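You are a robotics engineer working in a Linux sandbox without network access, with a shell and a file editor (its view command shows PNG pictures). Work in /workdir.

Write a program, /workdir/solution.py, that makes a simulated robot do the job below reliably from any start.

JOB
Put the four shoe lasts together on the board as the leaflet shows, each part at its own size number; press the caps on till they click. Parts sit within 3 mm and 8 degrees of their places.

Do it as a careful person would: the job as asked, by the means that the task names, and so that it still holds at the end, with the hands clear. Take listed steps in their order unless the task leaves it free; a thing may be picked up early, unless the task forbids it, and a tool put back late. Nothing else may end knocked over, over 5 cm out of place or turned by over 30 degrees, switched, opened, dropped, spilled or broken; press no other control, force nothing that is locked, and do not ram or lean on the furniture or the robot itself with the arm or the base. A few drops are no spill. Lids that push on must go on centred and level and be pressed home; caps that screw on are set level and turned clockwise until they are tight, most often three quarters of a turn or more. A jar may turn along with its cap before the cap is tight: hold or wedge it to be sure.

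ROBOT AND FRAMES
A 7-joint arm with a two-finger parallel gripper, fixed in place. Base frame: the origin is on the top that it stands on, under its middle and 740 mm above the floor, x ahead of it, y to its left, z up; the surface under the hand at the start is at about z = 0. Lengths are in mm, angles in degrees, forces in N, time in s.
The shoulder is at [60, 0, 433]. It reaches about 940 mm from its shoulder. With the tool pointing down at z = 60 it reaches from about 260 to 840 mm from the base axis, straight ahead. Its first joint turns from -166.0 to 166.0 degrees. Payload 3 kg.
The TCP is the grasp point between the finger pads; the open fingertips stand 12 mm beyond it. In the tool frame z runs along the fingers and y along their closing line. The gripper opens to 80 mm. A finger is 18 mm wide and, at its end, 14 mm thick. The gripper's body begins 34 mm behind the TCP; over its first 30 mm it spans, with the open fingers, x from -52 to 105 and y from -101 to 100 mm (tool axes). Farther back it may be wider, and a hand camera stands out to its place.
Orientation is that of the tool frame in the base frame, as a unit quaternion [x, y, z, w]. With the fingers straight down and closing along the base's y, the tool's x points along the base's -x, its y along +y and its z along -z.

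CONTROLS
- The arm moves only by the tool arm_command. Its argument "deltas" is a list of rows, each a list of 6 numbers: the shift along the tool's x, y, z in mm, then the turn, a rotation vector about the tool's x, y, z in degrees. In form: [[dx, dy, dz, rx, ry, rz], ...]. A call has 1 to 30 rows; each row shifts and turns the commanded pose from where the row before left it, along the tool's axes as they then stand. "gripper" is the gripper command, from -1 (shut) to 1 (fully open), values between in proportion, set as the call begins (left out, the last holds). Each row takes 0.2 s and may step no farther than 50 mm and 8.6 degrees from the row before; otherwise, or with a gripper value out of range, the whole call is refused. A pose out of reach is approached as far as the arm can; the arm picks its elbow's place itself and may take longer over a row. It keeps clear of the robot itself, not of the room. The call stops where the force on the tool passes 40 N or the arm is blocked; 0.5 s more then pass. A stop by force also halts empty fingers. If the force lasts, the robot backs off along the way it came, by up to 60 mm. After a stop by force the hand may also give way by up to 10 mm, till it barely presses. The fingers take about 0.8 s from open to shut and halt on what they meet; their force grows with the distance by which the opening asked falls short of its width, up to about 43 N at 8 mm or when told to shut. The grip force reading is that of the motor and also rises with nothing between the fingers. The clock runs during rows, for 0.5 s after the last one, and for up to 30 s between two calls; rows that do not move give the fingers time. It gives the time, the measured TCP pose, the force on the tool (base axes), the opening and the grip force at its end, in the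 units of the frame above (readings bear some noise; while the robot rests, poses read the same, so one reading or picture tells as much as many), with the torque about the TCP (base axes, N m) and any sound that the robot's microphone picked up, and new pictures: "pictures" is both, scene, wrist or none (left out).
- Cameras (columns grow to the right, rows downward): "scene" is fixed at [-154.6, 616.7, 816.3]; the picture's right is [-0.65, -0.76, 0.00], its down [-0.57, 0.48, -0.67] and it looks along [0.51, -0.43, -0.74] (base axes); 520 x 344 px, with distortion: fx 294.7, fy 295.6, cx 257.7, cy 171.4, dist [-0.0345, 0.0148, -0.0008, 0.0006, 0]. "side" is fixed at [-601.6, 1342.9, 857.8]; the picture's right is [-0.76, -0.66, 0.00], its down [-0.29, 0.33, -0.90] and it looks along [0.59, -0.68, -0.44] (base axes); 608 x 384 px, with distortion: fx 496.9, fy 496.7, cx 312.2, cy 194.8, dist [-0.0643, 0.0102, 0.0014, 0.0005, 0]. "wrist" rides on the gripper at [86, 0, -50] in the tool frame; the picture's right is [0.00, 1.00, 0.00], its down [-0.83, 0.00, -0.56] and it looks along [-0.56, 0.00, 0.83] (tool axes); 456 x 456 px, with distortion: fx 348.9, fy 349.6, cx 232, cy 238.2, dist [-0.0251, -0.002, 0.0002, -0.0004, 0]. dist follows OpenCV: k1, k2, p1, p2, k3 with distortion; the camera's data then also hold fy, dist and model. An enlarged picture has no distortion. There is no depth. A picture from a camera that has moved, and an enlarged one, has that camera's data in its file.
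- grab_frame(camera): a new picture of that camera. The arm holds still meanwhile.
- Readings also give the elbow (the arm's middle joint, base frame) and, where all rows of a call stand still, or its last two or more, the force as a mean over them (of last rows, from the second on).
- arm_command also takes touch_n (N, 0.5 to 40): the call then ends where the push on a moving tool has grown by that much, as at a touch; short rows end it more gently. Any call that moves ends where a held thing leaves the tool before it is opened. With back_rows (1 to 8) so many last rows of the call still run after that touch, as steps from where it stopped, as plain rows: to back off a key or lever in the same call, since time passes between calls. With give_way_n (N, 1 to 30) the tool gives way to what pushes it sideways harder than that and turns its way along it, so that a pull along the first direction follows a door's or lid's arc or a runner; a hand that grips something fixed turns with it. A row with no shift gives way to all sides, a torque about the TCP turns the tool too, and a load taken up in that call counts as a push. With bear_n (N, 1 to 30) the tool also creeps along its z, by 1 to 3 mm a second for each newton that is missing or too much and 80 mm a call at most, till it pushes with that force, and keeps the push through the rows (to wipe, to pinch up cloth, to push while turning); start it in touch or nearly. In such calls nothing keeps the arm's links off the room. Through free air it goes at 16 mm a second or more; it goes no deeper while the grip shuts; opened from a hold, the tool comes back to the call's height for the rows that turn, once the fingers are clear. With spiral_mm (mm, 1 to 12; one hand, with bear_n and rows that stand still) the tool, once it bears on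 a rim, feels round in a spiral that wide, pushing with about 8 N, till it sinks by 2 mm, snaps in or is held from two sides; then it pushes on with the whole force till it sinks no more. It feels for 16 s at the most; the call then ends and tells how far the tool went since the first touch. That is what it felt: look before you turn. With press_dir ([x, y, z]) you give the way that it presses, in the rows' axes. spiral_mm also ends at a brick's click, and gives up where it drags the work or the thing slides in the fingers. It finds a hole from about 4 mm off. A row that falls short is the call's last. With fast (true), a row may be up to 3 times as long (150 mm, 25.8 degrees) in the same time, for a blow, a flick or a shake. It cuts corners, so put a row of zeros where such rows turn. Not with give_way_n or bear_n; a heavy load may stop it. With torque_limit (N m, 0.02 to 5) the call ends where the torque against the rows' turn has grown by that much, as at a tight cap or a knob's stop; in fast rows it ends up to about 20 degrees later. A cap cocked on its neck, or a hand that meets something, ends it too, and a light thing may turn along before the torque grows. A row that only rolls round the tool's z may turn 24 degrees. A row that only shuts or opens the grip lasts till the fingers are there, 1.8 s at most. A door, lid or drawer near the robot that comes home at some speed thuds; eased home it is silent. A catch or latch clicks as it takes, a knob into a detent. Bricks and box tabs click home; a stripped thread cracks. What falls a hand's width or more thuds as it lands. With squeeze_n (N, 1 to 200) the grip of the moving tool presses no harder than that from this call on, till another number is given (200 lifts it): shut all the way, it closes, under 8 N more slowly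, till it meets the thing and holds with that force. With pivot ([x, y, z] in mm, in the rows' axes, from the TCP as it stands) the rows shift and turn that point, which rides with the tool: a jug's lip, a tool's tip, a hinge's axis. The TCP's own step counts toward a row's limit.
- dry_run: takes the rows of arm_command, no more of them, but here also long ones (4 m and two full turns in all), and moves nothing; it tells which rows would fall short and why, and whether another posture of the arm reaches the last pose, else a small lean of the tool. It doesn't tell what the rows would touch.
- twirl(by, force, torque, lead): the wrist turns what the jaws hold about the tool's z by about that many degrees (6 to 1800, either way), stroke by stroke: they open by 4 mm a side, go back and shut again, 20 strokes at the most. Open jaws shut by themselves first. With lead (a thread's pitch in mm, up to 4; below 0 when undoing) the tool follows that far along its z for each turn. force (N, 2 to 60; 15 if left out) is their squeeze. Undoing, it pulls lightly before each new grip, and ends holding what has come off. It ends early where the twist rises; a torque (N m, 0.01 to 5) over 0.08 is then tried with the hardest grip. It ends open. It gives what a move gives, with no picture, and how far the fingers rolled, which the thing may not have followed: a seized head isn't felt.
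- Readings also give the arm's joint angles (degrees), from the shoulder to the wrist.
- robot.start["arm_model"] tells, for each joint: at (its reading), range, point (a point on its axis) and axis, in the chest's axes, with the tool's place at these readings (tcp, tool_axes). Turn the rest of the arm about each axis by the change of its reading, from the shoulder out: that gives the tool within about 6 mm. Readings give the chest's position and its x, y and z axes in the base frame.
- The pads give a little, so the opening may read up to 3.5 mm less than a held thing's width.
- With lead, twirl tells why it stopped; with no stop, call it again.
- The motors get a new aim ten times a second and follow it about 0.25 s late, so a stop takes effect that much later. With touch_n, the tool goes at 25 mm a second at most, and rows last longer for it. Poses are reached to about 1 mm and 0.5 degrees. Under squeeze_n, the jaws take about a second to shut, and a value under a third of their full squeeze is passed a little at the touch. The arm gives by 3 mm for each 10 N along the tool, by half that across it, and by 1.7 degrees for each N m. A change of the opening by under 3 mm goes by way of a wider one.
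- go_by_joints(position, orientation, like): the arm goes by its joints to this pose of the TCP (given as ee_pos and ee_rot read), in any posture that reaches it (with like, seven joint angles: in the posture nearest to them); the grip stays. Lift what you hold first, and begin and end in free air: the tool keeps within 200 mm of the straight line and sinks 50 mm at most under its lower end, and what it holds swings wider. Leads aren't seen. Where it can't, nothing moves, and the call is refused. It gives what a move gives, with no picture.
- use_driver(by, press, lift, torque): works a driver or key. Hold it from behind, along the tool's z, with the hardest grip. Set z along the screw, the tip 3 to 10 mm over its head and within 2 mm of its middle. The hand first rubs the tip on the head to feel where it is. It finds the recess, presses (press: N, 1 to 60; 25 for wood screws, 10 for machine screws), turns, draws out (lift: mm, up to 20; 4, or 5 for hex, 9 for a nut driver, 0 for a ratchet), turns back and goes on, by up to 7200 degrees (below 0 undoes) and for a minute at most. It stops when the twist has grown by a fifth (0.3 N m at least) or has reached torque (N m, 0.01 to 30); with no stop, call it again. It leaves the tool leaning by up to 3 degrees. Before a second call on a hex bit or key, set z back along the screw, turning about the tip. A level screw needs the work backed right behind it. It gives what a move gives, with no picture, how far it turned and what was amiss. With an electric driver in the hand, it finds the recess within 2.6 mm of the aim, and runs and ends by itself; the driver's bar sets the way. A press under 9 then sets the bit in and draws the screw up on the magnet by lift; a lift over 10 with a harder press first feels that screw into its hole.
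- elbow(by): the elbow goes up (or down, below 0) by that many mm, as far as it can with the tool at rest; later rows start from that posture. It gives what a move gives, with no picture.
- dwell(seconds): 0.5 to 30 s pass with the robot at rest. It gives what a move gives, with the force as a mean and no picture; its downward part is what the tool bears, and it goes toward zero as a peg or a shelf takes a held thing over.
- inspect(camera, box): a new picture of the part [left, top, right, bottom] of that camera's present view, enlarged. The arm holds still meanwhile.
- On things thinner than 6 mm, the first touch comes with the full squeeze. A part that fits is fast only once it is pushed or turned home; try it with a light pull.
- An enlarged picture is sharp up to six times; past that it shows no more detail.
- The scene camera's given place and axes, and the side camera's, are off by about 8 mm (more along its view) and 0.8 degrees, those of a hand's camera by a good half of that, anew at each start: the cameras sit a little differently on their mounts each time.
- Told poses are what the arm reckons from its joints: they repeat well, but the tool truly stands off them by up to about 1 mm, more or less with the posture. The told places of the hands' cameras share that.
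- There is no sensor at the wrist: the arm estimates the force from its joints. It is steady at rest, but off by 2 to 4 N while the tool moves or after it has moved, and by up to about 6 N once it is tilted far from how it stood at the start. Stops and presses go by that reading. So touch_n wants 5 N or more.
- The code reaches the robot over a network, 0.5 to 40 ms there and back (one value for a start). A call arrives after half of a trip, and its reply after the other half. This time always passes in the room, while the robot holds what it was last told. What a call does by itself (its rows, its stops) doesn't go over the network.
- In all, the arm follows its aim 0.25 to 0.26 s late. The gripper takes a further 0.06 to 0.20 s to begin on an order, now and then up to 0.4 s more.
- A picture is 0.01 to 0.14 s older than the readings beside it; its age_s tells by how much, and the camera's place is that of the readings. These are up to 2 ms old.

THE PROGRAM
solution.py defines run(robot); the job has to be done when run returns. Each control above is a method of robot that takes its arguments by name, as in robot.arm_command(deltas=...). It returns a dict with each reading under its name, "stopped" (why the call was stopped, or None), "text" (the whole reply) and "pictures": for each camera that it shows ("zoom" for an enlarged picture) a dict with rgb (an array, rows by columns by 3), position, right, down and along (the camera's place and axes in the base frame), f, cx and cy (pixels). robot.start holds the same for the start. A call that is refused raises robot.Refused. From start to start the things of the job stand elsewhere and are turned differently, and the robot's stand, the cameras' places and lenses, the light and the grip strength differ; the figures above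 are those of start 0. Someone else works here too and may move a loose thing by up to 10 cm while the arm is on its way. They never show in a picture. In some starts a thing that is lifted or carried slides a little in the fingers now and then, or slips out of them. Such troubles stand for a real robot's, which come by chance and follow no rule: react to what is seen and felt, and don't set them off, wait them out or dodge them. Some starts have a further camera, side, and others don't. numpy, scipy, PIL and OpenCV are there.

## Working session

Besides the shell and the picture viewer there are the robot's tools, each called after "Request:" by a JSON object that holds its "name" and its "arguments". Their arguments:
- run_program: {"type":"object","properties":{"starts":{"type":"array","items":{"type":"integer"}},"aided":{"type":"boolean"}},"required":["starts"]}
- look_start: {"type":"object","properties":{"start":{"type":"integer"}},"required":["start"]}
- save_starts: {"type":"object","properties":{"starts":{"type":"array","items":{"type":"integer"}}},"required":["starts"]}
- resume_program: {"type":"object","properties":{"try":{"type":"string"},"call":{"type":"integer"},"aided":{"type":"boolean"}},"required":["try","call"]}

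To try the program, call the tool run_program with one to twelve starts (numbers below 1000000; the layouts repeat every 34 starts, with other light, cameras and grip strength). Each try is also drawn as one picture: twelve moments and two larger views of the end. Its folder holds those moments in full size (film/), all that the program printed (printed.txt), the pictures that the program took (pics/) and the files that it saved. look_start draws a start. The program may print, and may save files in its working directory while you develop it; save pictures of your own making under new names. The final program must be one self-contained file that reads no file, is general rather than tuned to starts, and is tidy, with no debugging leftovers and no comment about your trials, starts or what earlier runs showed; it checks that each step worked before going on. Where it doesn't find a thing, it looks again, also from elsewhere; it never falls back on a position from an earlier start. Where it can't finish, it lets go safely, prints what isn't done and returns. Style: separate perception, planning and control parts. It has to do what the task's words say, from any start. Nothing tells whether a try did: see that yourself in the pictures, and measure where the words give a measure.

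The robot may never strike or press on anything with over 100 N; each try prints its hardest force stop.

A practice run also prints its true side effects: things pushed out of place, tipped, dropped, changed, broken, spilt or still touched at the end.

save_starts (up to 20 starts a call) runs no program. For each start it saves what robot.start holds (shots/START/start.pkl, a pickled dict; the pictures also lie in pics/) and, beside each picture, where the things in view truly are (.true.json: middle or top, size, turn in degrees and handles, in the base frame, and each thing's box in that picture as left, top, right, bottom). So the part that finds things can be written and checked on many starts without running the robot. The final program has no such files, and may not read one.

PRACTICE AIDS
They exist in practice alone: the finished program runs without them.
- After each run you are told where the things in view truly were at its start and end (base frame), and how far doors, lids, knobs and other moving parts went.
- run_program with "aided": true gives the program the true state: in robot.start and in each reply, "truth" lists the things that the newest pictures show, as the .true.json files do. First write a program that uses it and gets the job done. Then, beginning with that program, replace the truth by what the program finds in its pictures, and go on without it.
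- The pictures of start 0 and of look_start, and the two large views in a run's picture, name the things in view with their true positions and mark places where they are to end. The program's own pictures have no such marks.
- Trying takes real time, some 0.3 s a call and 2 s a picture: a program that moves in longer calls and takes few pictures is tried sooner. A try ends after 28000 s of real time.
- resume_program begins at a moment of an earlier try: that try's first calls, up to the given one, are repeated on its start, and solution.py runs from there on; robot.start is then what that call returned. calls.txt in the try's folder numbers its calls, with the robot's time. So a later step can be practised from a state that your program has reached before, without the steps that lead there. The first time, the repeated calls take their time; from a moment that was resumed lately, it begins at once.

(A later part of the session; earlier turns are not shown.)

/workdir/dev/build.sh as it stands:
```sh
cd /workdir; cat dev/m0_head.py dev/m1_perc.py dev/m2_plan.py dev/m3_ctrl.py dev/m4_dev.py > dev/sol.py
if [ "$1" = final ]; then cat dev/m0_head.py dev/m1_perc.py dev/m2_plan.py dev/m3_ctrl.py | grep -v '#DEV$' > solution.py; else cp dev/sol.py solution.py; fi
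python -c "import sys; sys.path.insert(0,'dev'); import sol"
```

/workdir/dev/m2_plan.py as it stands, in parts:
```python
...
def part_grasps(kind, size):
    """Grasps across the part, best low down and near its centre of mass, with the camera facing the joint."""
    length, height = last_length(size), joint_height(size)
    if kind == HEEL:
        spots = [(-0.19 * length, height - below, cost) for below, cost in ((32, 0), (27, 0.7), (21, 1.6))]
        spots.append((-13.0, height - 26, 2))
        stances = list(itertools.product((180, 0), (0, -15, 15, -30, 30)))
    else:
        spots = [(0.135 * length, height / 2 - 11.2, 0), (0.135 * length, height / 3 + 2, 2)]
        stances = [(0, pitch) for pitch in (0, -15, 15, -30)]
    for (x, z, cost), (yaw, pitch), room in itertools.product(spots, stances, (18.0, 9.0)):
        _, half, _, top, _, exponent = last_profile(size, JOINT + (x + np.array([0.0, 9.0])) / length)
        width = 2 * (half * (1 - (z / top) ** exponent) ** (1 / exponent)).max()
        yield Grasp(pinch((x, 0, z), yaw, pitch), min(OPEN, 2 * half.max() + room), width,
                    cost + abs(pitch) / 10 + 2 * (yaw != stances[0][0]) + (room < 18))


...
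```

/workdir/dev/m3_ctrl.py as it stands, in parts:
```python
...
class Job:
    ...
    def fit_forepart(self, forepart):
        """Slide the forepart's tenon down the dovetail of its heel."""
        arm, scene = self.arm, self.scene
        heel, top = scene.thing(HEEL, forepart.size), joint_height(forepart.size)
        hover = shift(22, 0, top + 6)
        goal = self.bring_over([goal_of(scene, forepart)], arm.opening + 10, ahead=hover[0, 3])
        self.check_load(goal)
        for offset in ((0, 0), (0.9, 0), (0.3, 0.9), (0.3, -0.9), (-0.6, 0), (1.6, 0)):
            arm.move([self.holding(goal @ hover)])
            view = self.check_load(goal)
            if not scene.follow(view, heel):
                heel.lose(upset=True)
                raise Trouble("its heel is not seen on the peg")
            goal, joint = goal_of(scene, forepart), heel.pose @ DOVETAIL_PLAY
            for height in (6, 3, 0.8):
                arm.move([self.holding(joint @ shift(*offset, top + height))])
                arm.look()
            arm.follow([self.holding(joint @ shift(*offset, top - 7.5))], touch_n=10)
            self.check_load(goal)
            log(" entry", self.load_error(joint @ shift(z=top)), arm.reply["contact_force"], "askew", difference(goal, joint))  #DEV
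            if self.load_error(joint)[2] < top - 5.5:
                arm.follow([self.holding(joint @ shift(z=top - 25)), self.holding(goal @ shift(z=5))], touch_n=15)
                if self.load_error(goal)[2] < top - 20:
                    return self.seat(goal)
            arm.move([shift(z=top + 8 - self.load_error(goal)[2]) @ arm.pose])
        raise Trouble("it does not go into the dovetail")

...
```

```bash
cd /workdir && cat dev/m1_perc.py | sed -n 1,340p
```

```text
# ======================================================================================================================
# Perception
#
# Everything is measured with the wrist camera, by laying the known shapes over its pictures.
# ======================================================================================================================

TOLD_MOUNT = pose((86.5, 0.0, -51.25), [[0, -0.8266, -0.5628], [1, 0, 0], [0, -0.5628, 0.8266]])
RESTING, FREE = np.array([30.0, 30.0, 1e-3, 1e-3, 1e-3, 30.0]), np.full(6, 30.0)


class View:
    """One picture of the wrist camera, with the fingers where they stood."""

    def __init__(self, picture, opening):
        self.raw = picture["rgb"].astype(np.float32)
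        self.focal = np.array([picture["f"], picture.get("fy", picture["f"])])
        self.middle = np.array([picture["cx"], picture["cy"]]) - 0.5
        self.distortion = np.array(picture.get("dist", np.zeros(5)), float)
        axes = Rotation.from_matrix(np.transpose([picture["right"], picture["down"], picture["along"]]))
        self.told = pose(picture["position"], axes.as_matrix())
        self.tool = self.told @ inverse(TOLD_MOUNT)
        self.opening, self.fingers = opening, [(self.tool, box) for box in finger_boxes(opening)]
        self.calibrate(np.zeros(6))
        self.balance(np.ones(3))

    def calibrate(self, mount_error):
        self.camera = stepped(self.told, mount_error)
        self.eye = self.camera[:3, 3]

    def balance(self, gains):
        self.rgb = self.raw * gains.astype(np.float32)
        self.green = greenness(cv2.GaussianBlur(self.rgb, (0, 0), 0.7)) > 0.5

    def _distort(self, flat):
        k1, k2, p1, p2, _ = self.distortion
        x, y = flat[..., 0], flat[..., 1]
        square = x * x + y * y
        radial = 1 + k1 * square + k2 * square ** 2
        return np.stack([x * radial + 2 * p1 * x * y + p2 * (square + 2 * x * x),
                         y * radial + 2 * p2 * x * y + p1 * (square + 2 * y * y)], axis=-1)

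    def project(self, points):
        local = (points - self.eye) @ self.camera[:3, :3]
        flat = np.clip(local[..., :2] / np.maximum(local[..., 2:], 1e-3), -1.5, 1.5)
        return self.middle + self.focal * self._distort(flat)

    def rays(self, pixels):
        flat = wanted = (pixels - self.middle) / self.focal
        for _ in range(4):
            flat = flat + wanted - self._distort(flat)
        return unit(np.concatenate([flat, np.ones_like(flat[..., :1])], axis=-1)) @ self.camera[:3, :3].T

    def on_level(self, pixels, height):
        rays = self.rays(pixels)
        return self.eye + rays * (height - self.eye[2]) / np.minimum(rays[..., 2:], -1e-3)

    def inside(self, pixels, border=3):
        return ((pixels >= border) & (pixels <= np.array(self.raw.shape[1::-1]) - 1 - border)).all(axis=-1)

    def sample(self, pixels, image=None):
        """Colours at a grid of pixel positions."""
        grid = pixels.astype(np.float32)
        return cv2.remap(self.rgb if image is None else image, grid[..., 0], grid[..., 1], cv2.INTER_LINEAR,
                         borderMode=cv2.BORDER_REPLICATE)

    def shows(self, points, blinds=()):
        """Which points are in the picture, with neither the robot nor one of these (pose, box) pairs in the way."""
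        seen = self.inside(self.project(points))
        for frame, box in [*blinds, *self.fingers, (np.eye(4), STAND_BOX)]:
            start, ends = carry(inverse(frame), self.eye), carry(inverse(frame), points)
            crossings = (box[:, None] + [[[-1.5]], [[1.5]]] - start) / (ends - start + 1e-9)
            seen &= crossings.min(axis=0).max(axis=1) > np.minimum(crossings.max(axis=0).min(axis=1), 1.0)
        return seen

    def cover(self, point_sets, grow=0):
        """Mask of the pixels within the convex hull of any of these sets of points."""
        mask = np.zeros(self.green.shape, np.uint8)
        for pixels in point_sets:
            cv2.fillConvexPoly(mask, cv2.convexHull(np.round(pixels * 8).astype(np.int32)), 1, shift=3)
        return (cv2.dilate(mask, np.ones((2 * grow + 1,) * 2)) if grow else mask) > 0

    def silhouette(self, shape, frame, grow=0):
        rings = self.project(carry(frame, np.concatenate([shape.rings[:-1:2], shape.rings[-1:]])))
        return self.cover(np.concatenate([rings[:-1], rings[1:]], axis=1), grow)

    def clutter(self, things):
        """Mask of the pixels at which these things are expected."""
        mask = np.zeros(self.green.shape, bool)
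        for thing in things:
            if self.inside(self.project(carry(thing.pose, thing.shape.points))).any():
                mask |= self.silhouette(thing.shape, thing.pose, 3)
                mask |= self.box_mask([(thing.pose, box) for box in thing.shape.fittings], 2)
        return mask

    def marked(self, pixels, mask):
        return self.sample(pixels[None], mask.astype(np.uint8))[0] > 0

    def box_mask(self, boxes, grow=0):
        """Mask of these (pose, box) pairs, as far as they lie in front of the camera."""
        grids = [carry(frame, box_points(box, 40)) for frame, box in boxes]
        grids = [grid[unit(grid - self.eye) @ self.camera[:3, 2] > 0.55] for grid in grids]
        return self.cover([self.project(grid) for grid in grids if len(grid)], grow)


# ---- Colours: each gives about 1 for its colour and 0 for others -----------------------------------------------------

def greenness(rgb):
    red, green, blue = np.moveaxis(rgb, -1, 0)
    return np.clip(np.minimum((green - red) / 0.35, (green - blue) / 0.7) / (green + 6), 0, 1)


def woodness(rgb):
    red, green, blue = np.moveaxis(rgb, -1, 0)
    return ((green > 0.7 * red) & (green < 0.92 * red) & (blue > 0.28 * red) & (blue < 0.75 * red)) * 1.0


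def redness(rgb):
    red, green, blue = np.moveaxis(rgb, -1, 0)
    return np.clip((red - 1.5 * np.maximum(green, blue)) / (red + 10) / 0.4, 0, 1)


def yellowness(rgb):
    red, green, blue = np.moveaxis(rgb, -1, 0)
    strength = np.clip((np.minimum(red, green) - 1.8 * blue) / (green + 10) / 0.5, 0, 1)
    return strength * ((green > 0.6 * red) & (green < 1.05 * red))


def blueness(rgb):
    red, green, blue = np.moveaxis(rgb, -1, 0)
    return np.clip((blue - np.maximum(1.2 * red, green)) / (blue + 10) / 0.4, 0, 1)


CAP_COLOUR = {21: redness, 23: yellowness, 25: blueness}


def grey_gains(views):
    """Gains of the three channels that turn the grey of the room neutral."""
    colours = np.vstack([view.raw[::4, ::4].reshape(-1, 3) for view in views])
    grey = (np.ptp(colours, axis=1) < 0.3 * colours.max(axis=1)) & (colours.min(axis=1) > 50)
    tint = np.median(colours[grey] / colours[grey].mean(axis=1, keepdims=True), axis=0)
    return 1 / tint


# ---- The board and the camera's mount --------------------------------------------------------------------------------

@lru_cache(maxsize=None)
def board_outlines():
    """Points and normals of the four outlines that are printed on the board."""
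    points, normals = [], []
    along = (1 - np.cos(np.linspace(0.2, np.pi - 0.2, 60))) / 2
    for size in SIZES:
        x, half, middle, *_ = last_profile(size, along)
        for side in (-1, 1):
            line = np.c_[x, LANE_Y[size] + middle + side * half, 0 * x]
            points.append(line)
            normals.append(unit(np.cross([0, 0, 1], np.gradient(line, axis=0))))
    return np.vstack(points), np.vstack(normals)


def board_pose(x, y, yaw):
    return shift(x, y, BOARD_TOP) @ turn(z=yaw)


def rough_board(views):
    """The patch of light wood that has the board's size, with the toes toward the robot; None if there is none."""
    step = 3.0
    axis = np.arange(-800, 800, step)
    ground = np.stack(np.broadcast_arrays(axis[None], axis[:, None], BOARD_TOP), axis=-1)
    votes = np.zeros(ground.shape[:2])
    for view in views:
        pixels = view.project(ground)
        seen = view.inside(pixels) & (view.sample(pixels, view.box_mask(view.fingers, 12).astype(np.uint8)) == 0)
        votes += seen * (woodness(view.sample(pixels)) - 0.4)
    wood = ndimage.binary_opening(ndimage.binary_fill_holes(ndimage.binary_closing(votes > 0)), iterations=5)
    best, least = None, 60.0
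    for patch in cv2.findContours(wood.astype(np.uint8), cv2.RETR_EXTERNAL, cv2.CHAIN_APPROX_SIMPLE)[0]:
        middle, sides, angle = cv2.minAreaRect(patch)
        misfit = np.abs(np.sort(sides) * step - np.ptp(BOARD_BOX, axis=0)[:2]).sum()
        if misfit < least:
            middle = axis[0] + step * np.array(middle)
            yaw = angle + 90 * (sides[0] > sides[1])
            yaw += 180 * (abs(wrapped(yaw - heading(-middle))) > 90)
            best, least = board_pose(*middle, yaw) @ shift(x=-BOARD_BOX[:, 0].mean()), misfit
    return best


def trace_outlines(view, board, reach, hidden=None):
    """Look for the printed lines within reach (mm) of their places: which points were found, and at which pixels."""
    points, normals = board_outlines()
    world = carry(board, points)
    pixels = view.project(world)
    across = view.project(world + normals @ board[:3, :3].T) - pixels
    scale = np.linalg.norm(across, axis=1, keepdims=True) + 1e-6
    flank = 8
    stride = np.maximum(0.25 / scale, 0.15)
    steps = np.arange(-1, 1.01, 1 / (np.ceil(reach / stride.min()) + flank)) * (np.ceil(reach / stride.min()) + flank)
    scan = pixels[:, None] + steps[:, None] * (stride * across)[:, None]
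    colours = ndimage.gaussian_filter1d(view.sample(scan), 1.5, axis=1)
    light = colours[..., 0]
    before, middle, after = light[:, :-2 * flank], light[:, flank:-flank], light[:, 2 * flank:]
    wood = woodness(colours)
    depth = ((before + after) / 2 - middle - 0.3 * np.abs(before - after)) / (before + after + 1) * 2
    depth *= wood[:, :-2 * flank] * wood[:, 2 * flank:] * (np.abs(steps[flank:-flank] * stride) <= reach)
    rows, peak = np.arange(len(points)), np.clip(depth.argmax(axis=1), 1, depth.shape[1] - 2)
    left, top, right = (depth[rows, peak + k] for k in (-1, 0, 1))
    found = (top > 0.05) & (left > 0) & (right > 0) & view.shows(world)
    if hidden is not None:
        found &= ~view.marked(pixels, hidden)
    offset = steps[peak + flank] + np.clip((right - left) / (2 * (2 * top - left - right) + 1e-9), -1, 1)
    return np.flatnonzero(found), (pixels + offset[:, None] * stride * across)[found]


def outline_errors(view, board, trace):
    points, normals = (array[trace[0]] for array in board_outlines())
    return ((carry(inverse(board), view.on_level(trace[1], BOARD_TOP)) - points) * normals).sum(axis=1)


def fit_board_and_mount(views, board, mount_error):
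    """The board's pose and the error of the camera's mount that make all views agree, and how many points do."""
    values = np.r_[board[:2, 3], heading(board[:, 0]), mount_error]

    def errors(trial, traces, scale):
        for view in views:
            view.calibrate(trial[3:])
        found = [outline_errors(view, board_pose(*trial[:3]), trace) for view, trace in zip(views, traces)]
        return np.r_[scale * np.arcsinh(np.concatenate(found) / scale), trial[3:] * [0.4, 0.4, 0.4, 6, 6, 6]]

    for reach in (12, 6, 3, 2):
        traces = [trace_outlines(view, board_pose(*values[:3]), reach) for view in views]
        values = least_squares(errors, values, args=(traces, reach / 4), max_nfev=12).x
        agreeing = int((np.abs(errors(values, traces, 1.0)) < 0.7).sum())
    return board_pose(*values[:3]), values[3:], agreeing


def board_in_view(view, board, hidden=None):
    """The board's pose as this one picture has it, which takes out the arm's small errors at that place."""
    start = np.r_[board[:2, 3], heading(board[:, 0])]
    values = start
    for reach in (3, 1.5):
        trace = trace_outlines(view, board_pose(*values), reach, hidden)
        values = least_squares(
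            lambda trial: np.r_[outline_errors(view, board_pose(*trial), trace), (trial - start) * [0.4, 0.4, 3.0]],
            values, loss="soft_l1", f_scale=0.2, max_nfev=10).x
    return board_pose(*values)


# ---- The leaflet and the wall ----------------------------------------------------------------------------------------

def leaflet_points(across, up):
    """Points of the leaning sheet in the leaflet's frame (foot of the sheet, x toward the reader), from shares."""
    return np.stack(np.broadcast_arrays(-LEAFLET_LEAN * up, LEAFLET_WIDTH * across, LEAFLET_HEIGHT * up), axis=-1)


def best_edge(views, frames, inner, outer, contrast, hidden=None):
    """The frame in which the colours at the inner and at the outer points have the most contrast."""
    frames, total = np.array(frames), np.zeros(len(frames))
    for view in views:
        pixels = [view.project(np.einsum("fij,pj->fpi", frames[:, :3, :3], points) + frames[:, None, :3, 3])
                  for points in (inner, outer)]
        seen = view.inside(pixels[0]) & view.inside(pixels[1])
        if hidden:
            mask = hidden(view).astype(np.uint8)
            seen &= view.sample(pixels[0], mask) + view.sample(pixels[1], mask) == 0
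        total += (contrast(view.sample(pixels[0]) + 5, view.sample(pixels[1]) + 5) * seen).sum(axis=1)
    return frames[total.argmax()]


def frames_near(frame, *ranges):
    return [frame @ shift(x, y) @ turn(z=yaw) for x, y, yaw in itertools.product(*ranges)]


def find_leaflet(views, board):
    """The pose behind the board at which the sheet's edges part white paper from what lies around it."""
    spread, rise = np.linspace(-0.47, 0.47, 24), np.linspace(0.02, 0.6, 12)
    inner, outer = (np.vstack([leaflet_points(spread, 0.015 * side), leaflet_points(0.5 - 0.01 * side, rise),
                               leaflet_points(0.01 * side - 0.5, rise)]) for side in (1, -1))
    frame = board @ shift(z=-BOARD_TOP)
    for ranges in ((range(-220, -94, 5), range(-150, 151, 6), range(-10, 11, 2)),
                   (range(-6, 7, 2), range(-8, 9, 2), np.arange(-2, 2.1, 0.5))):
        frame = best_edge(views, frames_near(frame, *ranges), inner, outer,
                          lambda paper, ground: np.clip(np.log(paper.min(axis=-1) / ground.min(axis=-1)), -0.4, 0.4))
    return frame


def leaflet_mask(view, leaflet):
    """Mask of the sheet, whose pictures look like the things."""
    sheet = carry(leaflet, leaflet_points(np.array([[-0.51], [0.51]]), np.linspace(0, 1.03, 9)).reshape(-1, 3))
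    sheet = sheet[(sheet - view.eye) @ view.camera[:3, 2] > 20]
    return view.cover([view.project(sheet)] if len(sheet) else [])


def find_wall(views, leaflet):
    """The line behind the leaflet at which the table ends, as a pose with its x toward the room."""
    beside = np.outer(np.r_[-560:-229:15, 230:561:15], [0, 1, 0])
    frames = frames_near(leaflet, np.arange(-LEAFLET_DEPTH - 120, -LEAFLET_DEPTH + 8, 2), [0], np.arange(-7, 7.1, 0.5))
    return best_edge(views, frames, beside + [3, 0, 0], beside - [3, 0, 0],
                     lambda table, wall: np.minimum(np.abs(np.log(table / wall)).max(axis=-1), 0.4),
                     lambda view: leaflet_mask(view, leaflet) | view.box_mask(view.fingers, 6) | view.green)


# ---- Parts and caps --------------------------------------------------------------------------------------------------

@dataclass
class Match:
    """A pose laid over pictures: the share of the visible outline that lies on an edge, and the share in sight."""
    pose: np.ndarray
    support: float = 0.0
    in_sight: float = 0.0


def scan_edges(view, pixels, normals, reach, colour):
    """Offsets (px) along the normals at which the colour ends (None: at which any changes); NaN if out of reach."""
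    steps = np.arange(-np.ceil(reach) - 4, np.ceil(reach) + 4.1, 0.5)
    scan = pixels[:, None] + steps[:, None] * normals[:, None]
    colours = view.sample(scan)
    smooth = ndimage.uniform_filter1d(colours, 3, axis=1)
    if colour:
        fall = colour(smooth[:, 4:-12]) - colour(smooth[:, 12:-4])
    else:
        fall = np.tanh(np.linalg.norm(np.log((smooth[:, 5:-11] + 12) / (smooth[:, 11:-5] + 12)), axis=2) / 0.5)
    fall *= view.inside(scan[:, 4:-12], 0) & view.inside(scan[:, 12:-4], 0)
    best = (fall * (1 - 0.3 * np.abs(steps[8:-8]) / reach)).argmax(axis=1)
    rows = np.arange(len(pixels))
    window = colours[rows[:, None], best[:, None] + np.arange(17)]
    within, beyond = window[:, :4].mean(axis=1, keepdims=True), window[:, -4:].mean(axis=1, keepdims=True)
    contrast = ((within - beyond) ** 2).sum(axis=2)
    mixture = ((window[:, 3:-3] - beyond) * (within - beyond)).sum(axis=2) / (contrast + 1e-6)
    offsets = steps[best + 8] + (np.clip(mixture, -0.2, 1.2).sum(axis=1) - 5.5) / 2
    return np.where((fall[rows, best] > 0.35) & (contrast[:, 0] > 8 ** 2), offsets, np.nan)


def measure_outline(view, thing, frame, reach, hidden):
    """Points and normals of the thing's visible outline, how far (mm) out of each the picture has it, and its share."""
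    shape = thing.shape
    local, normals = shape.contour(carry(inverse(frame), view.eye))
    points, normals = carry(frame, local), normals @ frame[:3, :3].T
    pixels = view.project(points)
    outward = unit(view.project(points + 0.1 * normals) - pixels)
    kept = ~(view.marked(pixels + 2.5 * outward, view.silhouette(shape, frame)) & view.inside(pixels))
```

```bash
cd /workdir && cat dev/m1_perc.py | sed -n 340,670p
```

```text
    kept = ~(view.marked(pixels + 2.5 * outward, view.silhouette(shape, frame)) & view.inside(pixels))
    spaced = np.zeros(len(points), bool)
    spaced[np.unique(np.round(points / 1.5), axis=0, return_index=True)[1]] = True
    if thing.kind == HEEL:
        kept &= box_distance(local, SLOT_BOX) > 0
    total = (kept & spaced).sum()
    kept &= spaced & view.shows(points, [(frame, box) for box in shape.fittings]) & ~view.marked(pixels, hidden)
    points, normals, pixels, outward = points[kept], normals[kept], pixels[kept], outward[kept]
    if len(points) < 5:
        return np.zeros((0, 3)), np.zeros((0, 3)), np.zeros(0), 0.0
    distance = np.linalg.norm(points - view.eye, axis=1)
    reach = max(1.5, reach * view.focal[0] / distance.mean())
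    offsets = scan_edges(view, pixels, outward, reach, colour_of(thing))
    gaps = (view.rays(pixels + offsets[:, None] * outward) * normals).sum(axis=1) * distance
    return points, normals, gaps, len(points) / total


def colour_of(thing):
    if thing.kind == SEAT:
        return lambda rgb: 1 - greenness(rgb)
    return CAP_COLOUR.get(thing.size) if thing.kind == CAP else greenness


def fit_pose(views, thing, frame, slack=RESTING, axes=None, reaches=(6, 3, 1.5, 1.5), hidden=None):
    """Move a pose onto the edges in the pictures. slack: how far it may go along and about the given axes."""
    axes = np.eye(3) if axes is None else axes
    hidden = hidden or [np.zeros_like(view.green) for view in views]
    moved, match = np.zeros(6), Match(frame)
    for reach in reaches:
        centre = carry(frame, thing.shape.centre)
        found = [measure_outline(view, thing, frame, reach, mask) for view, mask in zip(views, hidden)]
        points, normals, gaps = (np.concatenate([one[k] for one in found]) for k in range(3))
        pixel = np.concatenate([np.linalg.norm(one[0] - view.eye, axis=1) / view.focal[0]
                                for one, view in zip(found, views)])
        valid = np.isfinite(gaps)
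        if valid.sum() < 8:
            return Match(frame, 0.0, max(one[3] for one in found))
        slopes = np.c_[normals @ axes, np.radians(np.cross(points - centre, normals) @ axes)][valid]
        gaps, noise, step = gaps[valid], 0.25 + 0.35 * pixel[valid], np.zeros(6)
        for tolerance in (reach, reach / 2, reach / 4, reach / 4):
            weights = 0.1 / (noise ** 2 * (1 + (gaps - slopes @ step) ** 2 / (noise ** 2 + tolerance ** 2)) ** 2)
            step = np.linalg.solve(slopes.T * weights @ slopes + np.diag(1 / slack ** 2),
                                   slopes.T * weights @ gaps - moved / slack ** 2)
        moved += step
        frame = shift(*(centre + axes @ step[:3])) @ turn(*(axes @ step[3:])) @ shift(*-centre) @ frame
        support = np.exp(-0.125 * ((gaps - slopes @ step) / noise) ** 2).sum() / len(valid)
        match = Match(frame, support, max(one[3] for one in found))
    return match


def blobs(mask, least):
    count, labels, stats, _ = cv2.connectedComponentsWithStats(mask.astype(np.uint8))
    return [labels == k for k in range(1, count) if stats[k, cv2.CC_STAT_AREA] >= least]


def blob_centre(blob):
    rows, columns = np.nonzero(blob)
    return np.array([columns.mean(), rows.mean()])


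def tangent_planes(view, blob, unsure):
    """Planes through the eye that touch a blob where it is not cut short: rows of outward normal and offset."""
    outward = circle(36)[:, :2]
    pixels = cv2.findNonZero(blob.astype(np.uint8))[:, 0]
    touch = pixels[(pixels @ outward.T).argmax(axis=0)] + 0.5 * outward
    normals = unit(np.cross(view.rays(touch + outward[:, ::-1] * [-1, 1]), view.rays(touch)))
    return np.c_[normals, normals @ view.eye][view.inside(touch) & ~view.marked(touch + 2 * outward, unsure)]


@lru_cache(maxsize=None)
def attitudes(upright):
    """Rotations in even steps: all upright ones, or all there are."""
    if upright:
        return np.array([turn(z=yaw)[:3, :3] for yaw in range(0, 360, 10)])
    downs = [turn(z=side)[:3, :3] @ turn(y=tilt)[:3, 2] for tilt in range(0, 181, 15)
             for side in np.linspace(0, 360, 4 * round(5 * np.sin(np.radians(tilt))) or 1, endpoint=False)]
    return np.array([(turn(z=yaw) @ levelling(down))[:3, :3] for down in downs for yaw in range(0, 360, 15)])


def guess_poses(planes, shape, ground, upright):
    """Poses on the ground that fit between the planes, each with its misfit (mm); the best first, no two alike."""
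    rotations = attitudes(upright)
    firmness = 1e3 if upright else 1.0
    normals = np.vstack([planes[:, :3], [0, 0, -1]])
    weights = np.r_[np.ones(len(planes)), firmness]
    extents = np.array([(rotations @ point) @ normals.T for point in shape.hull], np.float32).max(axis=0)
    wanted = (np.r_[planes[:, 3], -ground] - extents) * weights
    places = np.linalg.lstsq(normals * weights[:, None], wanted.T, rcond=None)[0].T
    misfits = np.abs(places @ normals.T * weights - wanted).mean(axis=1)
    given = []
    for best in misfits.argsort():
        if all(np.trace(rotations[best].T @ other) < 2.7 for other in given):
            given.append(rotations[best])
            yield misfits[best], pose(places[best], rotations[best])


def shows_number(view, end):
    """Whether the end of a cap that has this pose bears the number; the other end is plain round its hole."""
    rings = np.array([5.6, 6.4, 7.2])[:, None, None] * circle(48)
    colours = view.sample(view.project(carry(end, rings))).reshape(-1, 3)
    dark, light = np.percentile(colours, [6, 94], axis=0)
    return (light - dark).max() > 0.24 * light.max()


def lacks_seat(view, seat, hidden):
    """Whether the picture is plain green where the grey seat of a heel should be."""
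    points = carry(seat, 4.5 * circle(8))
    if unit(view.eye - seat[:3, 3]) @ seat[:3, 2] < 0.3 or not view.shows(points).all():
        return False
    return view.marked(view.project(points), view.green & ~hidden).all()


def cap_mask(view, size):
    if size in CAP_COLOUR:
        return CAP_COLOUR[size](cv2.GaussianBlur(view.rgb, (0, 0), 0.7)) > 0.5
    paper = cv2.GaussianBlur(view.rgb.min(axis=2), (0, 0), 0.7)
    span = int(view.focal[0] * 4 * CAP_RADIUS / view.eye[2]) | 1
    ground = cv2.morphologyEx(paper, cv2.MORPH_OPEN, np.ones((span, span)))
    return (paper > 1.25 * cv2.blur(ground, (span, span)) + 8) & (paper > 0.75 * view.rgb.max(axis=2))


def slack_at_rest(thing, frame):
    if thing.kind in (CAP, SEAT):
        return RESTING * [1, 1, 1, 1, 1, 1e-4 if abs(frame[2, 2]) > 0.9 else 1]
    return RESTING if tilt_of(frame) < 0.1 else np.maximum(RESTING, 1.5)


class Scene:
    """What is known of the table: the board, the leaflet, the wall and the twelve things."""

    def __init__(self, board, leaflet, wall):
        self.board, self.leaflet, self.wall = board, leaflet, wall
        self.things = [Thing(kind, size) for kind in (HEEL, FOREPART, CAP) for size in SIZES]
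        self.table = carry(board, corners(BOARD_BOX))[:, :2]

    def thing(self, kind, size):
        return next(thing for thing in self.things if (thing.kind, thing.size) == (kind, size))

    def known(self, but=None):
        return [thing for thing in self.things if thing.pose is not None and thing is not but]

    def missing(self):
        return [thing for thing in self.things if thing.pose is None]

    def lane(self, size):
        return self.board @ shift(y=LANE_Y[size])

    def note_table(self):
        """Wherever a thing lies, there is table."""
        self.table = np.vstack([self.table] + [thing.centre[:2] for thing in self.known()])

    def ground(self, points):
        """Height of the surface under one or more points."""
        return BOARD_TOP * (box_distance(carry(inverse(self.board), points)[..., :2], BOARD_BOX[:, :2]) < 0)

    def strays(self):
        """The loose things that lie on the board."""
        return [thing for thing in self.known() if not thing.placed and box_distance(
            carry(inverse(self.board) @ thing.pose, thing.shape.hull)[:, :2], BOARD_BOX[:, :2]).min() < -8]

    def pegs(self):
        return [self.lane(size) @ shift(x=peg_x(size)) for size in SIZES]

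    def fixtures(self, view):
        """Mask of what might pass for a cap: labels, pegs, bolts, and the robot's stand and fingers."""
        boxes = [(self.lane(size), LABEL_BOX) for size in SIZES] + [(peg, PEG_BOX) for peg in self.pegs()]
        boxes += [(self.board @ shift(*bolt), BOLT_BOX) for bolt in BOLTS]
        boxes += [(np.eye(4), STAND_BOX), (np.eye(4), TRUNK_BOX)]
        return view.box_mask(boxes, 2) | view.box_mask(view.fingers, 6)

    def hidden(self, view, thing):
        """Mask of the pixels that tell nothing of this thing's outline."""
        if thing.kind in (CAP, SEAT):
            return np.zeros_like(view.green)
        return view.clutter(self.known(but=thing)) | leaflet_mask(view, self.leaflet)

    def match(self, views, thing, frame, **options):
        views = [view for view in views if view.inside(view.project(carry(frame, thing.shape.points))).any()]
        if not views:
            return Match(frame)
        options.setdefault("slack", slack_at_rest(thing, frame))
        hidden = [self.hidden(view, thing) for view in views]
        match = fit_pose(views, thing, frame, hidden=hidden, **options)
        if thing.kind == HEEL and any(lacks_seat(view, match.pose @ seat_on_heel(thing.size), mask)
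                                      for view, mask in zip(views, hidden)):
            match.support /= 3
        return match

    def best_match(self, views, thing, frames, **options):
        matches = (self.match(views, thing, frame, **options) for frame in frames)
        return max(matches, key=lambda match: match.support, default=Match(None))

    def follow(self, view, thing):
        """Correct a thing's pose by a picture. Returns whether the picture shows it there."""
        match = self.match([view], thing, thing.pose)
        log("  follow", thing, difference(thing.pose, match.pose), match.support, match.in_sight)  #DEV
        if seen := match.support > 0.5 and match.in_sight > 0.12:
            thing.pose = match.pose
        return seen

    def update(self, view):
        """Follow the loose things in a new picture, drop those that are gone, and look for the missing ones."""
        for thing in self.known():
            if thing.placed or view.shows(carry(thing.pose, thing.shape.points)).mean() < 0.6:
                continue
            behind = [other for other in self.known(but=thing) if other.kind != CAP]
            if thing.kind == CAP and view.marked(view.project(thing.centre[None]), view.clutter(behind))[0]:
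                continue
            match = self.match([view], thing, thing.pose)
            if match.in_sight > 0.45 and match.support > 0.5:
                thing.pose = match.pose
            elif match.in_sight > 0.45 and match.support < 0.35:
                thing.lose(upset=not thing.upright)
        self.find_parts([view], 0.78)
        self.find_caps([view])

    def part_leads(self, view):
        """The green blobs of a part's size that no known thing accounts for: mask, place and tangent planes."""
        taken = leaflet_mask(view, self.leaflet) | view.clutter(self.known())
        unsure = taken | view.box_mask(view.fingers, 3)
        for blob in blobs(ndimage.binary_opening(view.green & ~taken, iterations=2), 120):
            point = view.on_level(blob_centre(blob), 25.0)
            if 400 < blob.sum() * (np.linalg.norm(point - view.eye) / view.focal[0]) ** 2 < 14000:
                yield blob, point, tangent_planes(view, blob, unsure)

    def find_parts(self, views, least):
        """Give poses to the missing heels and foreparts that stand upright in these views with this much support."""
        wanted = [thing for thing in self.missing() if thing.kind != CAP and not thing.upset]
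        leads = [(view, *lead) for view in views for lead in self.part_leads(view)] if wanted else []
        leads.sort(key=lambda lead: np.linalg.norm(blob_centre(lead[1]) - lead[0].middle))
        finds = []
        for view, blob, point, planes in leads:
            if len(planes) < 18 or any(
                    (view.silhouette(thing.shape, match.pose) & blob).sum() > 0.5 * blob.sum()
                    for thing, match in (max(find.items(), key=lambda item: item[1].support) for find in finds)):
                continue
            guesses = [(misfit, thing, frame) for thing in wanted for misfit, frame in
                       itertools.islice(guess_poses(planes, thing.shape, self.ground(point), upright=True), 3)]
            tried = [(self.match([view], thing, frame), thing)
                     for _, thing, frame in sorted(guesses, key=lambda guess: guess[0])[:9]]
            best, alike = max(tried, key=lambda one: one[0].support)
            if best.support < 0.5 or best.in_sight < 0.5:
                continue
            find = {thing: self.match(views, thing, best.pose @ shift(*(alike.shape.centre - thing.shape.centre)[:2]))
                    for thing in wanted if thing.kind == alike.kind}
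            if max(match.support for match in find.values()) > least:
                finds.append(find)
        support = np.array([[find[thing].support if thing in find else 0 for thing in wanted] for find in finds])
        for row, column in zip(*linear_sum_assignment(-support.reshape(len(finds), len(wanted)))):
            if support[row, column] > least:
                wanted[column].pose = finds[row][wanted[column]].pose

    def cap_leads(self, view, size):
        """Poses of the blobs that have a cap's colour and size and lie on bare table or board."""
        taken = leaflet_mask(view, self.leaflet) | self.fixtures(view) | view.clutter(self.known())
        around = 2 * CAP_RADIUS * circle(24)
        for blob in blobs(ndimage.binary_fill_holes(ndimage.binary_closing(cap_mask(view, size) & ~taken)), 25):
            pixel = blob_centre(blob)
            height = self.ground(view.on_level(pixel, BOARD_TOP))
            point = view.on_level(pixel, height + 0.7 * CAP_HEIGHT)
            square_mm = (np.linalg.norm(point - view.eye) / view.focal[0]) ** 2
            disc = np.pi * cv2.minEnclosingCircle(cv2.findNonZero(blob.astype(np.uint8)))[1] ** 2
            ring = view.sample(view.project(point + around)[None])[0]
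            bare = (np.ptp(ring, axis=1) < 0.18 * ring.max(axis=1) + 2) | (woodness(ring) > 0)
            even = np.abs(np.log((ring[:, 1] + 8) / (np.median(ring[:, 1]) + 8))) < 0.3
            if 130 < blob.sum() * square_mm < 750 and blob.sum() > 0.5 * disc and (bare & even).mean() > 0.5:
                yield shift(*point[:2], height)

    def find_caps(self, views):
        """Give poses to the missing caps that these views show, each to the lead that most views agree on."""
        for cap in (thing for thing in self.missing() if thing.kind == CAP and not thing.upset):
            leads = [(view, frame) for view in views for frame in self.cap_leads(view, cap.size)]
            best = 0.0
            for _, frame in leads:
                witnesses = [view for view, other in leads if np.linalg.norm(other[:3, 3] - frame[:3, 3]) < CAP_RADIUS]
                match = self.match(witnesses, cap, frame)
                if match.support > 0.4 and match.support * len(witnesses) > best:
                    cap.pose, best = match.pose, match.support * len(witnesses)

    def leads(self, view, thing):
        """Places in a view at which a missing thing may lie."""
        if thing.kind == CAP:
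            return [carry(frame, thing.shape.centre) for frame in self.cap_leads(view, thing.size)]
        return [point for _, point, _ in self.part_leads(view)]

    def identify(self, views, point):
        """Give its pose to the loose thing that several views show near a point, in whatever attitude it lies."""
        parts = [thing for thing in self.things if thing.kind != CAP and not thing.placed]
        planes = [planes for view in views for _, place, planes in self.part_leads(view)
                  if np.linalg.norm(place - point) < 45]
        if parts and len(planes) > 1:
            matches = {part: self.part_between(views, part, np.vstack(planes), self.ground(point)) for part in parts}
            part = max(parts, key=lambda one: matches[one].support)
            log(" identify", part, np.array([m.support for m in matches.values()]), tilt_of(matches[part].pose), matches[part].pose[:3, 3])  #DEV
            if matches[part].support > 0.7:
                part.pose, part.upset = self.settled(views, part, matches[part].pose), False
        for cap in (thing for thing in self.missing() if thing.kind == CAP):
            match = self.cap_near(views, cap, point)
            if match.support > 0.5:
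                cap.pose, cap.upset = self.right_way_round(views, cap, match.pose), False
            log(" identify", cap, match.support, cap.pose is not None and (tilt_of(cap.pose), cap.pose[:3, 3]))  #DEV

    def part_between(self, views, part, planes, ground):
        guesses = itertools.islice(guess_poses(planes, part.shape, ground, upright=False), 14)
        return self.best_match(views, part, [frame for _, frame in guesses], slack=FREE, reaches=(6, 4, 2, 1.5, 1.5))

    def settled(self, views, part, frame):
        """The pose with its sole flat on the ground if this one is close to that."""
        level = shift(*frame[:2, 3], self.ground(frame[:3, 3])) @ turn(z=heading(frame[:, 0]))
        return self.match(views, part, level).pose if np.abs(difference(level, frame)).max() < 3.5 else frame

    def cap_near(self, views, cap, point):
        """The best match of a cap that lies near a point, on either end or on its rim."""
        places = [place for view in views for place in self.leads(view, cap) if np.linalg.norm(place - point) < 25]
        if len(places) < len(views) / 2:
            return Match(None)
        flat = shift(*np.median(places, axis=0)[:2], self.ground(point))
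        on_rim = [flat @ shift(z=CAP_RADIUS) @ turn(z=yaw) @ turn(y=90) @ shift(z=-CAP_HEIGHT / 2)
                  for yaw in range(0, 180, 20)]
        return self.best_match(views, cap, [flat] + on_rim, reaches=(4, 2, 1.5, 1.5))

    def right_way_round(self, views, cap, frame):
        """This pose of a cap or the one with its ends swapped, whichever has the number on the side where it is."""
        swap = shift(z=CAP_HEIGHT) @ turn(y=180)
        facing, view, seen = max(((unit(view.eye - one[:3, 3]) @ one[:3, 2], view, one)
                                  for view in views for one in (frame, frame @ swap)), key=lambda option: option[0])
        if facing < 0.35:
            return frame
        return seen if shows_number(view, self.match([view], cap, seen).pose @ shift(z=CAP_HEIGHT)) else seen @ swap
```

```bash
cd /workdir && python - <<'E'
import re
p='dev/m2_plan.py'; s=open(p).read()
s=s.replace("(0.135 * length, height / 3 + 2, 2)]","(0.135 * length, height / 3 + 2, 4.5)]")
open(p,'w').write(s)
p='dev/m3_ctrl.py'; s=open(p).read()
s=s.replace("((0, 0), (0.9, 0), (0.3, 0.9), (0.3, -0.9), (-0.6, 0), (1.6, 0))","((0.4, 0), (1.2, 0), (0.6, 0.9), (0.6, -0.9), (-0.5, 0), (1.9, 0))")
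open(p,'w').write(s)
E
sh dev/build.sh && echo ok
```

```text
ok
```

Request:
{"name": "run_program", "arguments": {"starts": [7,18,22,5,13,15]}}

```text
start 7: the program ran to its end; ended at 649 s after 463 calls; force stops 0; side effects: none; picture: runs/019_start7/film.png
truly, at the start (base frame, mm): heel block middle [172.0, -301.0, 30.0], turned -120.0 degrees; last forepart middle [262.0, 331.0, 25.0], turned 152.0 degrees; heel block middle [579.0, 245.0, 32.0], turned -41.0 degrees; last forepart middle [468.0, -337.0, 27.0], turned 142.0 degrees; heel block middle [367.0, -451.0, 33.0], turned 102.0 degrees; last forepart middle [372.0, 463.0, 28.0], turned -105.0 degrees; heel block middle [128.0, 282.0, 35.0], turned 121.0 degrees; last forepart middle [403.0, -215.0, 30.0], turned -82.0 degrees; size cap middle [98.0, 363.0, 6.0], turned 31.0 degrees; size cap middle [268.0, -233.0, 6.0], turned -114.0 degrees; size cap middle [331.0, -390.0, 6.0], turned 41.0 degrees; size cap middle [159.0, 117.0, 6.0], turned 39.0 degrees
truly, at the end (base frame, mm): heel block middle [388.0, 168.0, 44.0], turned -90.0 degrees; last forepart middle [322.0, 170.0, 39.0], turned -90.0 degrees; heel block middle [390.0, 76.0, 46.0], turned -91.0 degrees; last forepart middle [318.0, 78.0, 41.0], turned -90.0 degrees; heel block middle [394.0, -16.0, 47.0], turned -90.0 degrees; last forepart middle [315.0, -15.0, 42.0], turned -90.0 degrees; heel block middle [137.0, -142.0, 18.0], turned -168.0 degrees; last forepart middle [403.0, -215.0, 30.0], turned -82.0 degrees; size cap middle [393.0, 168.0, 75.0], turned 160.0 degrees; size cap middle [396.0, 76.0, 78.0], turned 86.0 degrees; size cap middle [400.0, -16.0, 81.0], turned -89.0 degrees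; size cap middle [159.0, 117.0, 6.0], turned 39.0 degrees; leaflet middle [587.0, -47.0, 133.0], turned -92.0 degrees
heel 27: the arm stopped: stopped in row 28: the held thing left the tool; the commanded pose is now the measured one
heel 23: it is no longer where it was
heel 27: no grasp reaches it
heel 27: no grasp reaches it
heel 27: no grasp reaches it
heel 27: no grasp reaches it
heel 27: no grasp reaches it
forepart 25: no place for it is in reach
forepart 25: the arm stopped: stopped in row 5: the held thing left the tool; the commanded pose is now the measured one
Not done: heel 27, forepart 27, cap 27

start 18: the program ran to its end; ended at 548 s after 425 calls; force stops 0; side effects: none; picture: runs/019_start18/film.png
truly, at the start (base frame, mm): heel block middle [300.0, -593.0, 30.0], turned 98.0 degrees; last forepart middle [342.0, 276.0, 25.0], turned 26.0 degrees; heel block middle [220.0, 237.0, 32.0], turned 20.0 degrees; last forepart middle [196.0, -339.0, 27.0], turned 69.0 degrees; heel block middle [406.0, -348.0, 33.0], turned -68.0 degrees; last forepart middle [614.0, 253.0, 28.0], turned 78.0 degrees; heel block middle [216.0, 386.0, 35.0], turned 157.0 degrees; last forepart middle [472.0, -446.0, 30.0], turned 111.0 degrees; size cap middle [156.0, 74.0, 6.0], turned -70.0 degrees; size cap middle [299.0, -331.0, 6.0], turned -124.0 degrees; size cap middle [62.0, -359.0, 6.0], turned 58.0 degrees; leaflet middle [577.0, -95.0, 133.0], turned -89.0 degrees
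truly, at the end (base frame, mm): heel block middle [388.0, 68.0, 44.0], turned -91.0 degrees; last forepart middle [322.0, 70.0, 39.0], turned -90.0 degrees; heel block middle [390.0, -24.0, 46.0], turned -90.0 degrees; last forepart middle [318.0, -23.0, 41.0], turned -90.0 degrees; heel block middle [393.0, -116.0, 47.0], turned -91.0 degrees; last forepart middle [315.0, -114.0, 42.0], turned -91.0 degrees; heel block middle [396.0, -208.0, 49.0], turned -90.0 degrees; last forepart middle [310.0, -207.0, 44.0], turned -90.0 degrees; size cap middle [393.0, 68.0, 75.0], turned 31.0 degrees; size cap middle [396.0, -24.0, 78.0], turned 26.0 degrees; size cap middle [400.0, -116.0, 81.0], turned 97.0 degrees; size cap middle [403.0, -208.0, 84.0], turned 111.0 degrees; leaflet middle [577.0, -95.0, 133.0], turned -89.0 degrees
heel 23: something is in the way
cap 23: it does not lie as it seemed to
cap 21: the arm stopped: out of reach
All four lasts are together.

start 22: the program ran to its end; ended at 702 s after 538 calls; force stops 1, the hardest at 40 N; side effects: none; picture: runs/019_start22/film.png
truly, at the start (base frame, mm): heel block middle [205.0, -243.0, 30.0], turned 45.0 degrees; last forepart middle [293.0, 314.0, 25.0], turned 159.0 degrees; heel block middle [440.0, 425.0, 32.0], turned -29.0 degrees; last forepart middle [621.0, -317.0, 27.0], turned 22.0 degrees; heel block middle [440.0, -489.0, 33.0], turned -4.0 degrees; last forepart middle [208.0, 507.0, 28.0], turned 159.0 degrees; heel block middle [104.0, 405.0, 35.0], turned 50.0 degrees; last forepart middle [378.0, -230.0, 30.0], turned -89.0 degrees; size cap middle [177.0, 250.0, 6.0], turned 37.0 degrees; size cap middle [527.0, -219.0, 6.0], turned -71.0 degrees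; size cap middle [521.0, -259.0, 6.0], turned 174.0 degrees; size cap middle [531.0, 506.0, 6.0], turned -56.0 degrees; leaflet middle [568.0, 61.0, 133.0], turned -88.0 degrees
truly, at the end (base frame, mm): heel block middle [388.0, 168.0, 44.0], turned -89.0 degrees; last forepart middle [322.0, 168.0, 39.0], turned -89.0 degrees; heel block middle [390.0, 76.0, 46.0], turned -90.0 degrees; last forepart middle [318.0, 77.0, 41.0], turned -90.0 degrees; heel block middle [393.0, -16.0, 47.0], turned -91.0 degrees; last forepart middle [313.0, -15.0, 42.0], turned -89.0 degrees; heel block middle [396.0, -108.0, 49.0], turned -88.0 degrees; last forepart middle [309.0, -108.0, 44.0], turned -89.0 degrees; size cap middle [393.0, 168.0, 75.0], turned -152.0 degrees; size cap middle [396.0, 76.0, 78.0], turned 82.0 degrees; size cap middle [400.0, -16.0, 81.0], turned 72.0 degrees; size cap middle [403.0, -108.0, 84.0], turned 151.0 degrees; leaflet middle [568.0, 61.0, 133.0], turned -88.0 degrees
forepart 21: the arm stopped: stopped in row 15: the held thing left the tool; the commanded pose is now the measured one
forepart 25: the arm stopped: stopped in row 5: the held thing left the tool; the commanded pose is now the measured one
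forepart 23: the arm stopped: stopped in row 5: the held thing left the tool; the commanded pose is now the measured one
forepart 23: the arm stopped: stopped in row 8: the held thing left the tool; the commanded pose is now the measured one
cap 23: it does not lie as it seemed to
cap 23: the arm stopped: stopped in row 3: the force on the tool passed its limit at 40 N (the readings are from after the stop); the commanded pose is now the measured one
All four lasts are together.

start 5: the program ran to its end; ended at 472 s after 368 calls; force stops 0; side effects: none; picture: runs/019_start5/film.png
truly, at the start (base frame, mm): heel block middle [309.0, -251.0, 30.0], turned -125.0 degrees; last forepart middle [402.0, 426.0, 25.0], turned 158.0 degrees; heel block middle [197.0, 544.0, 32.0], turned -10.0 degrees; last forepart middle [500.0, -361.0, 27.0], turned -67.0 degrees; heel block middle [218.0, -211.0, 33.0], turned -40.0 degrees; last forepart middle [488.0, 590.0, 28.0], turned -13.0 degrees; heel block middle [148.0, 354.0, 35.0], turned -86.0 degrees; last forepart middle [468.0, -129.0, 30.0], turned 111.0 degrees; size cap middle [627.0, 418.0, 6.0], turned 122.0 degrees; size cap middle [292.0, -313.0, 6.0], turned 139.0 degrees; size cap middle [131.0, -211.0, 6.0], turned -143.0 degrees; size cap middle [247.0, 361.0, 6.0], turned 42.0 degrees
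truly, at the end (base frame, mm): heel block middle [388.0, 268.0, 44.0], turned -90.0 degrees; last forepart middle [322.0, 270.0, 39.0], turned -91.0 degrees; heel block middle [391.0, 176.0, 46.0], turned -90.0 degrees; last forepart middle [318.0, 177.0, 41.0], turned -90.0 degrees; heel block middle [393.0, 84.0, 47.0], turned -90.0 degrees; last forepart middle [315.0, 85.0, 42.0], turned -90.0 degrees; heel block middle [397.0, -8.0, 49.0], turned -90.0 degrees; last forepart middle [310.0, -7.0, 44.0], turned -90.0 degrees; size cap middle [393.0, 268.0, 75.0], turned 137.0 degrees; size cap middle [397.0, 176.0, 78.0], turned 9.0 degrees; size cap middle [400.0, 84.0, 81.0], turned 67.0 degrees; size cap middle [404.0, -8.0, 84.0], turned -16.0 degrees; leaflet middle [582.0, 155.0, 133.0], turned -88.0 degrees
All four lasts are together.

start 13: the program ran to its end; ended at 594 s after 472 calls; force stops 2, the hardest at 40 N; side effects: none; picture: runs/019_start13/film.png
truly, at the start (base frame, mm): heel block middle [239.0, -340.0, 30.0], turned -21.0 degrees; last forepart middle [620.0, 320.0, 25.0], turned -83.0 degrees; heel block middle [256.0, 503.0, 32.0], turned 51.0 degrees; last forepart middle [461.0, -368.0, 27.0], turned 93.0 degrees; heel block middle [255.0, -466.0, 33.0], turned -71.0 degrees; last forepart middle [87.0, 415.0, 28.0], turned 129.0 degrees; heel block middle [187.0, 268.0, 35.0], turned 34.0 degrees; last forepart middle [322.0, -258.0, 30.0], turned -88.0 degrees; size cap middle [510.0, 335.0, 6.0], turned -20.0 degrees; size cap middle [327.0, -331.0, 6.0], turned -54.0 degrees; size cap middle [372.0, -328.0, 6.0], turned -82.0 degrees; size cap middle [449.0, 408.0, 6.0], turned 43.0 degrees
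truly, at the end (base frame, mm): heel block middle [388.0, 168.0, 44.0], turned -89.0 degrees; last forepart middle [322.0, 168.0, 39.0], turned -89.0 degrees; heel block middle [390.0, 76.0, 46.0], turned -90.0 degrees; last forepart middle [318.0, 76.0, 41.0], turned -89.0 degrees; heel block middle [393.0, -16.0, 47.0], turned -90.0 degrees; last forepart middle [314.0, -14.0, 42.0], turned -90.0 degrees; heel block middle [396.0, -108.0, 49.0], turned -90.0 degrees; last forepart middle [310.0, -107.0, 44.0], turned -89.0 degrees; size cap middle [394.0, 168.0, 75.0], turned -149.0 degrees; size cap middle [396.0, 76.0, 78.0], turned -14.0 degrees; size cap middle [400.0, -16.0, 81.0], turned -15.0 degrees; size cap middle [403.0, -108.0, 84.0], turned -7.0 degrees; leaflet middle [578.0, 1.0, 133.0], turned -87.0 degrees
forepart 25: no place for it is in reach
cap 25: the arm stopped: stopped in row 10: the held thing left the tool; the commanded pose is now the measured one
cap 25: the arm stopped: stopped in row 3: the force on the tool passed its limit at 40 N (the readings are from after the stop); the commanded pose is now the measured one
All four lasts are together.

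start 15: the program ran to its end; ended at 493 s after 387 calls; force stops 0; side effects: none; picture: runs/019_start15/film.png
truly, at the start (base frame, mm): heel block middle [195.0, -246.0, 30.0], turned -175.0 degrees; last forepart middle [255.0, 297.0, 25.0], turned 162.0 degrees; heel block middle [405.0, 310.0, 32.0], turned 162.0 degrees; last forepart middle [449.0, -311.0, 27.0], turned -81.0 degrees; heel block middle [337.0, -473.0, 33.0], turned 104.0 degrees; last forepart middle [494.0, 449.0, 28.0], turned -46.0 degrees; heel block middle [261.0, 477.0, 35.0], turned 131.0 degrees; last forepart middle [405.0, -223.0, 30.0], turned -88.0 degrees; size cap middle [155.0, 224.0, 6.0], turned -42.0 degrees; size cap middle [275.0, -312.0, 6.0], turned 148.0 degrees; size cap middle [312.0, -207.0, 6.0], turned 3.0 degrees; size cap middle [178.0, 309.0, 6.0], turned -115.0 degrees; leaflet middle [598.0, 15.0, 133.0], turned -91.0 degrees
truly, at the end (base frame, mm): heel block middle [388.0, 168.0, 44.0], turned -90.0 degrees; last forepart middle [322.0, 169.0, 39.0], turned -90.0 degrees; heel block middle [390.0, 76.0, 46.0], turned -90.0 degrees; last forepart middle [318.0, 77.0, 41.0], turned -90.0 degrees; heel block middle [393.0, -16.0, 47.0], turned -90.0 degrees; last forepart middle [314.0, -15.0, 42.0], turned -90.0 degrees; heel block middle [396.0, -108.0, 49.0], turned -90.0 degrees; last forepart middle [310.0, -107.0, 44.0], turned -90.0 degrees; size cap middle [394.0, 168.0, 75.0], turned -89.0 degrees; size cap middle [396.0, 76.0, 78.0], turned 129.0 degrees; size cap middle [399.0, -16.0, 81.0], turned -57.0 degrees; size cap middle [403.0, -108.0, 84.0], turned -135.0 degrees; leaflet middle [598.0, 15.0, 133.0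], turned -91.0 degrees
heel 21: the arm stopped: stopped in row 2: the force on the tool changed by as much as was asked; the commanded pose now lies on the row's line, as far along as the tool got
All four lasts are together.
```

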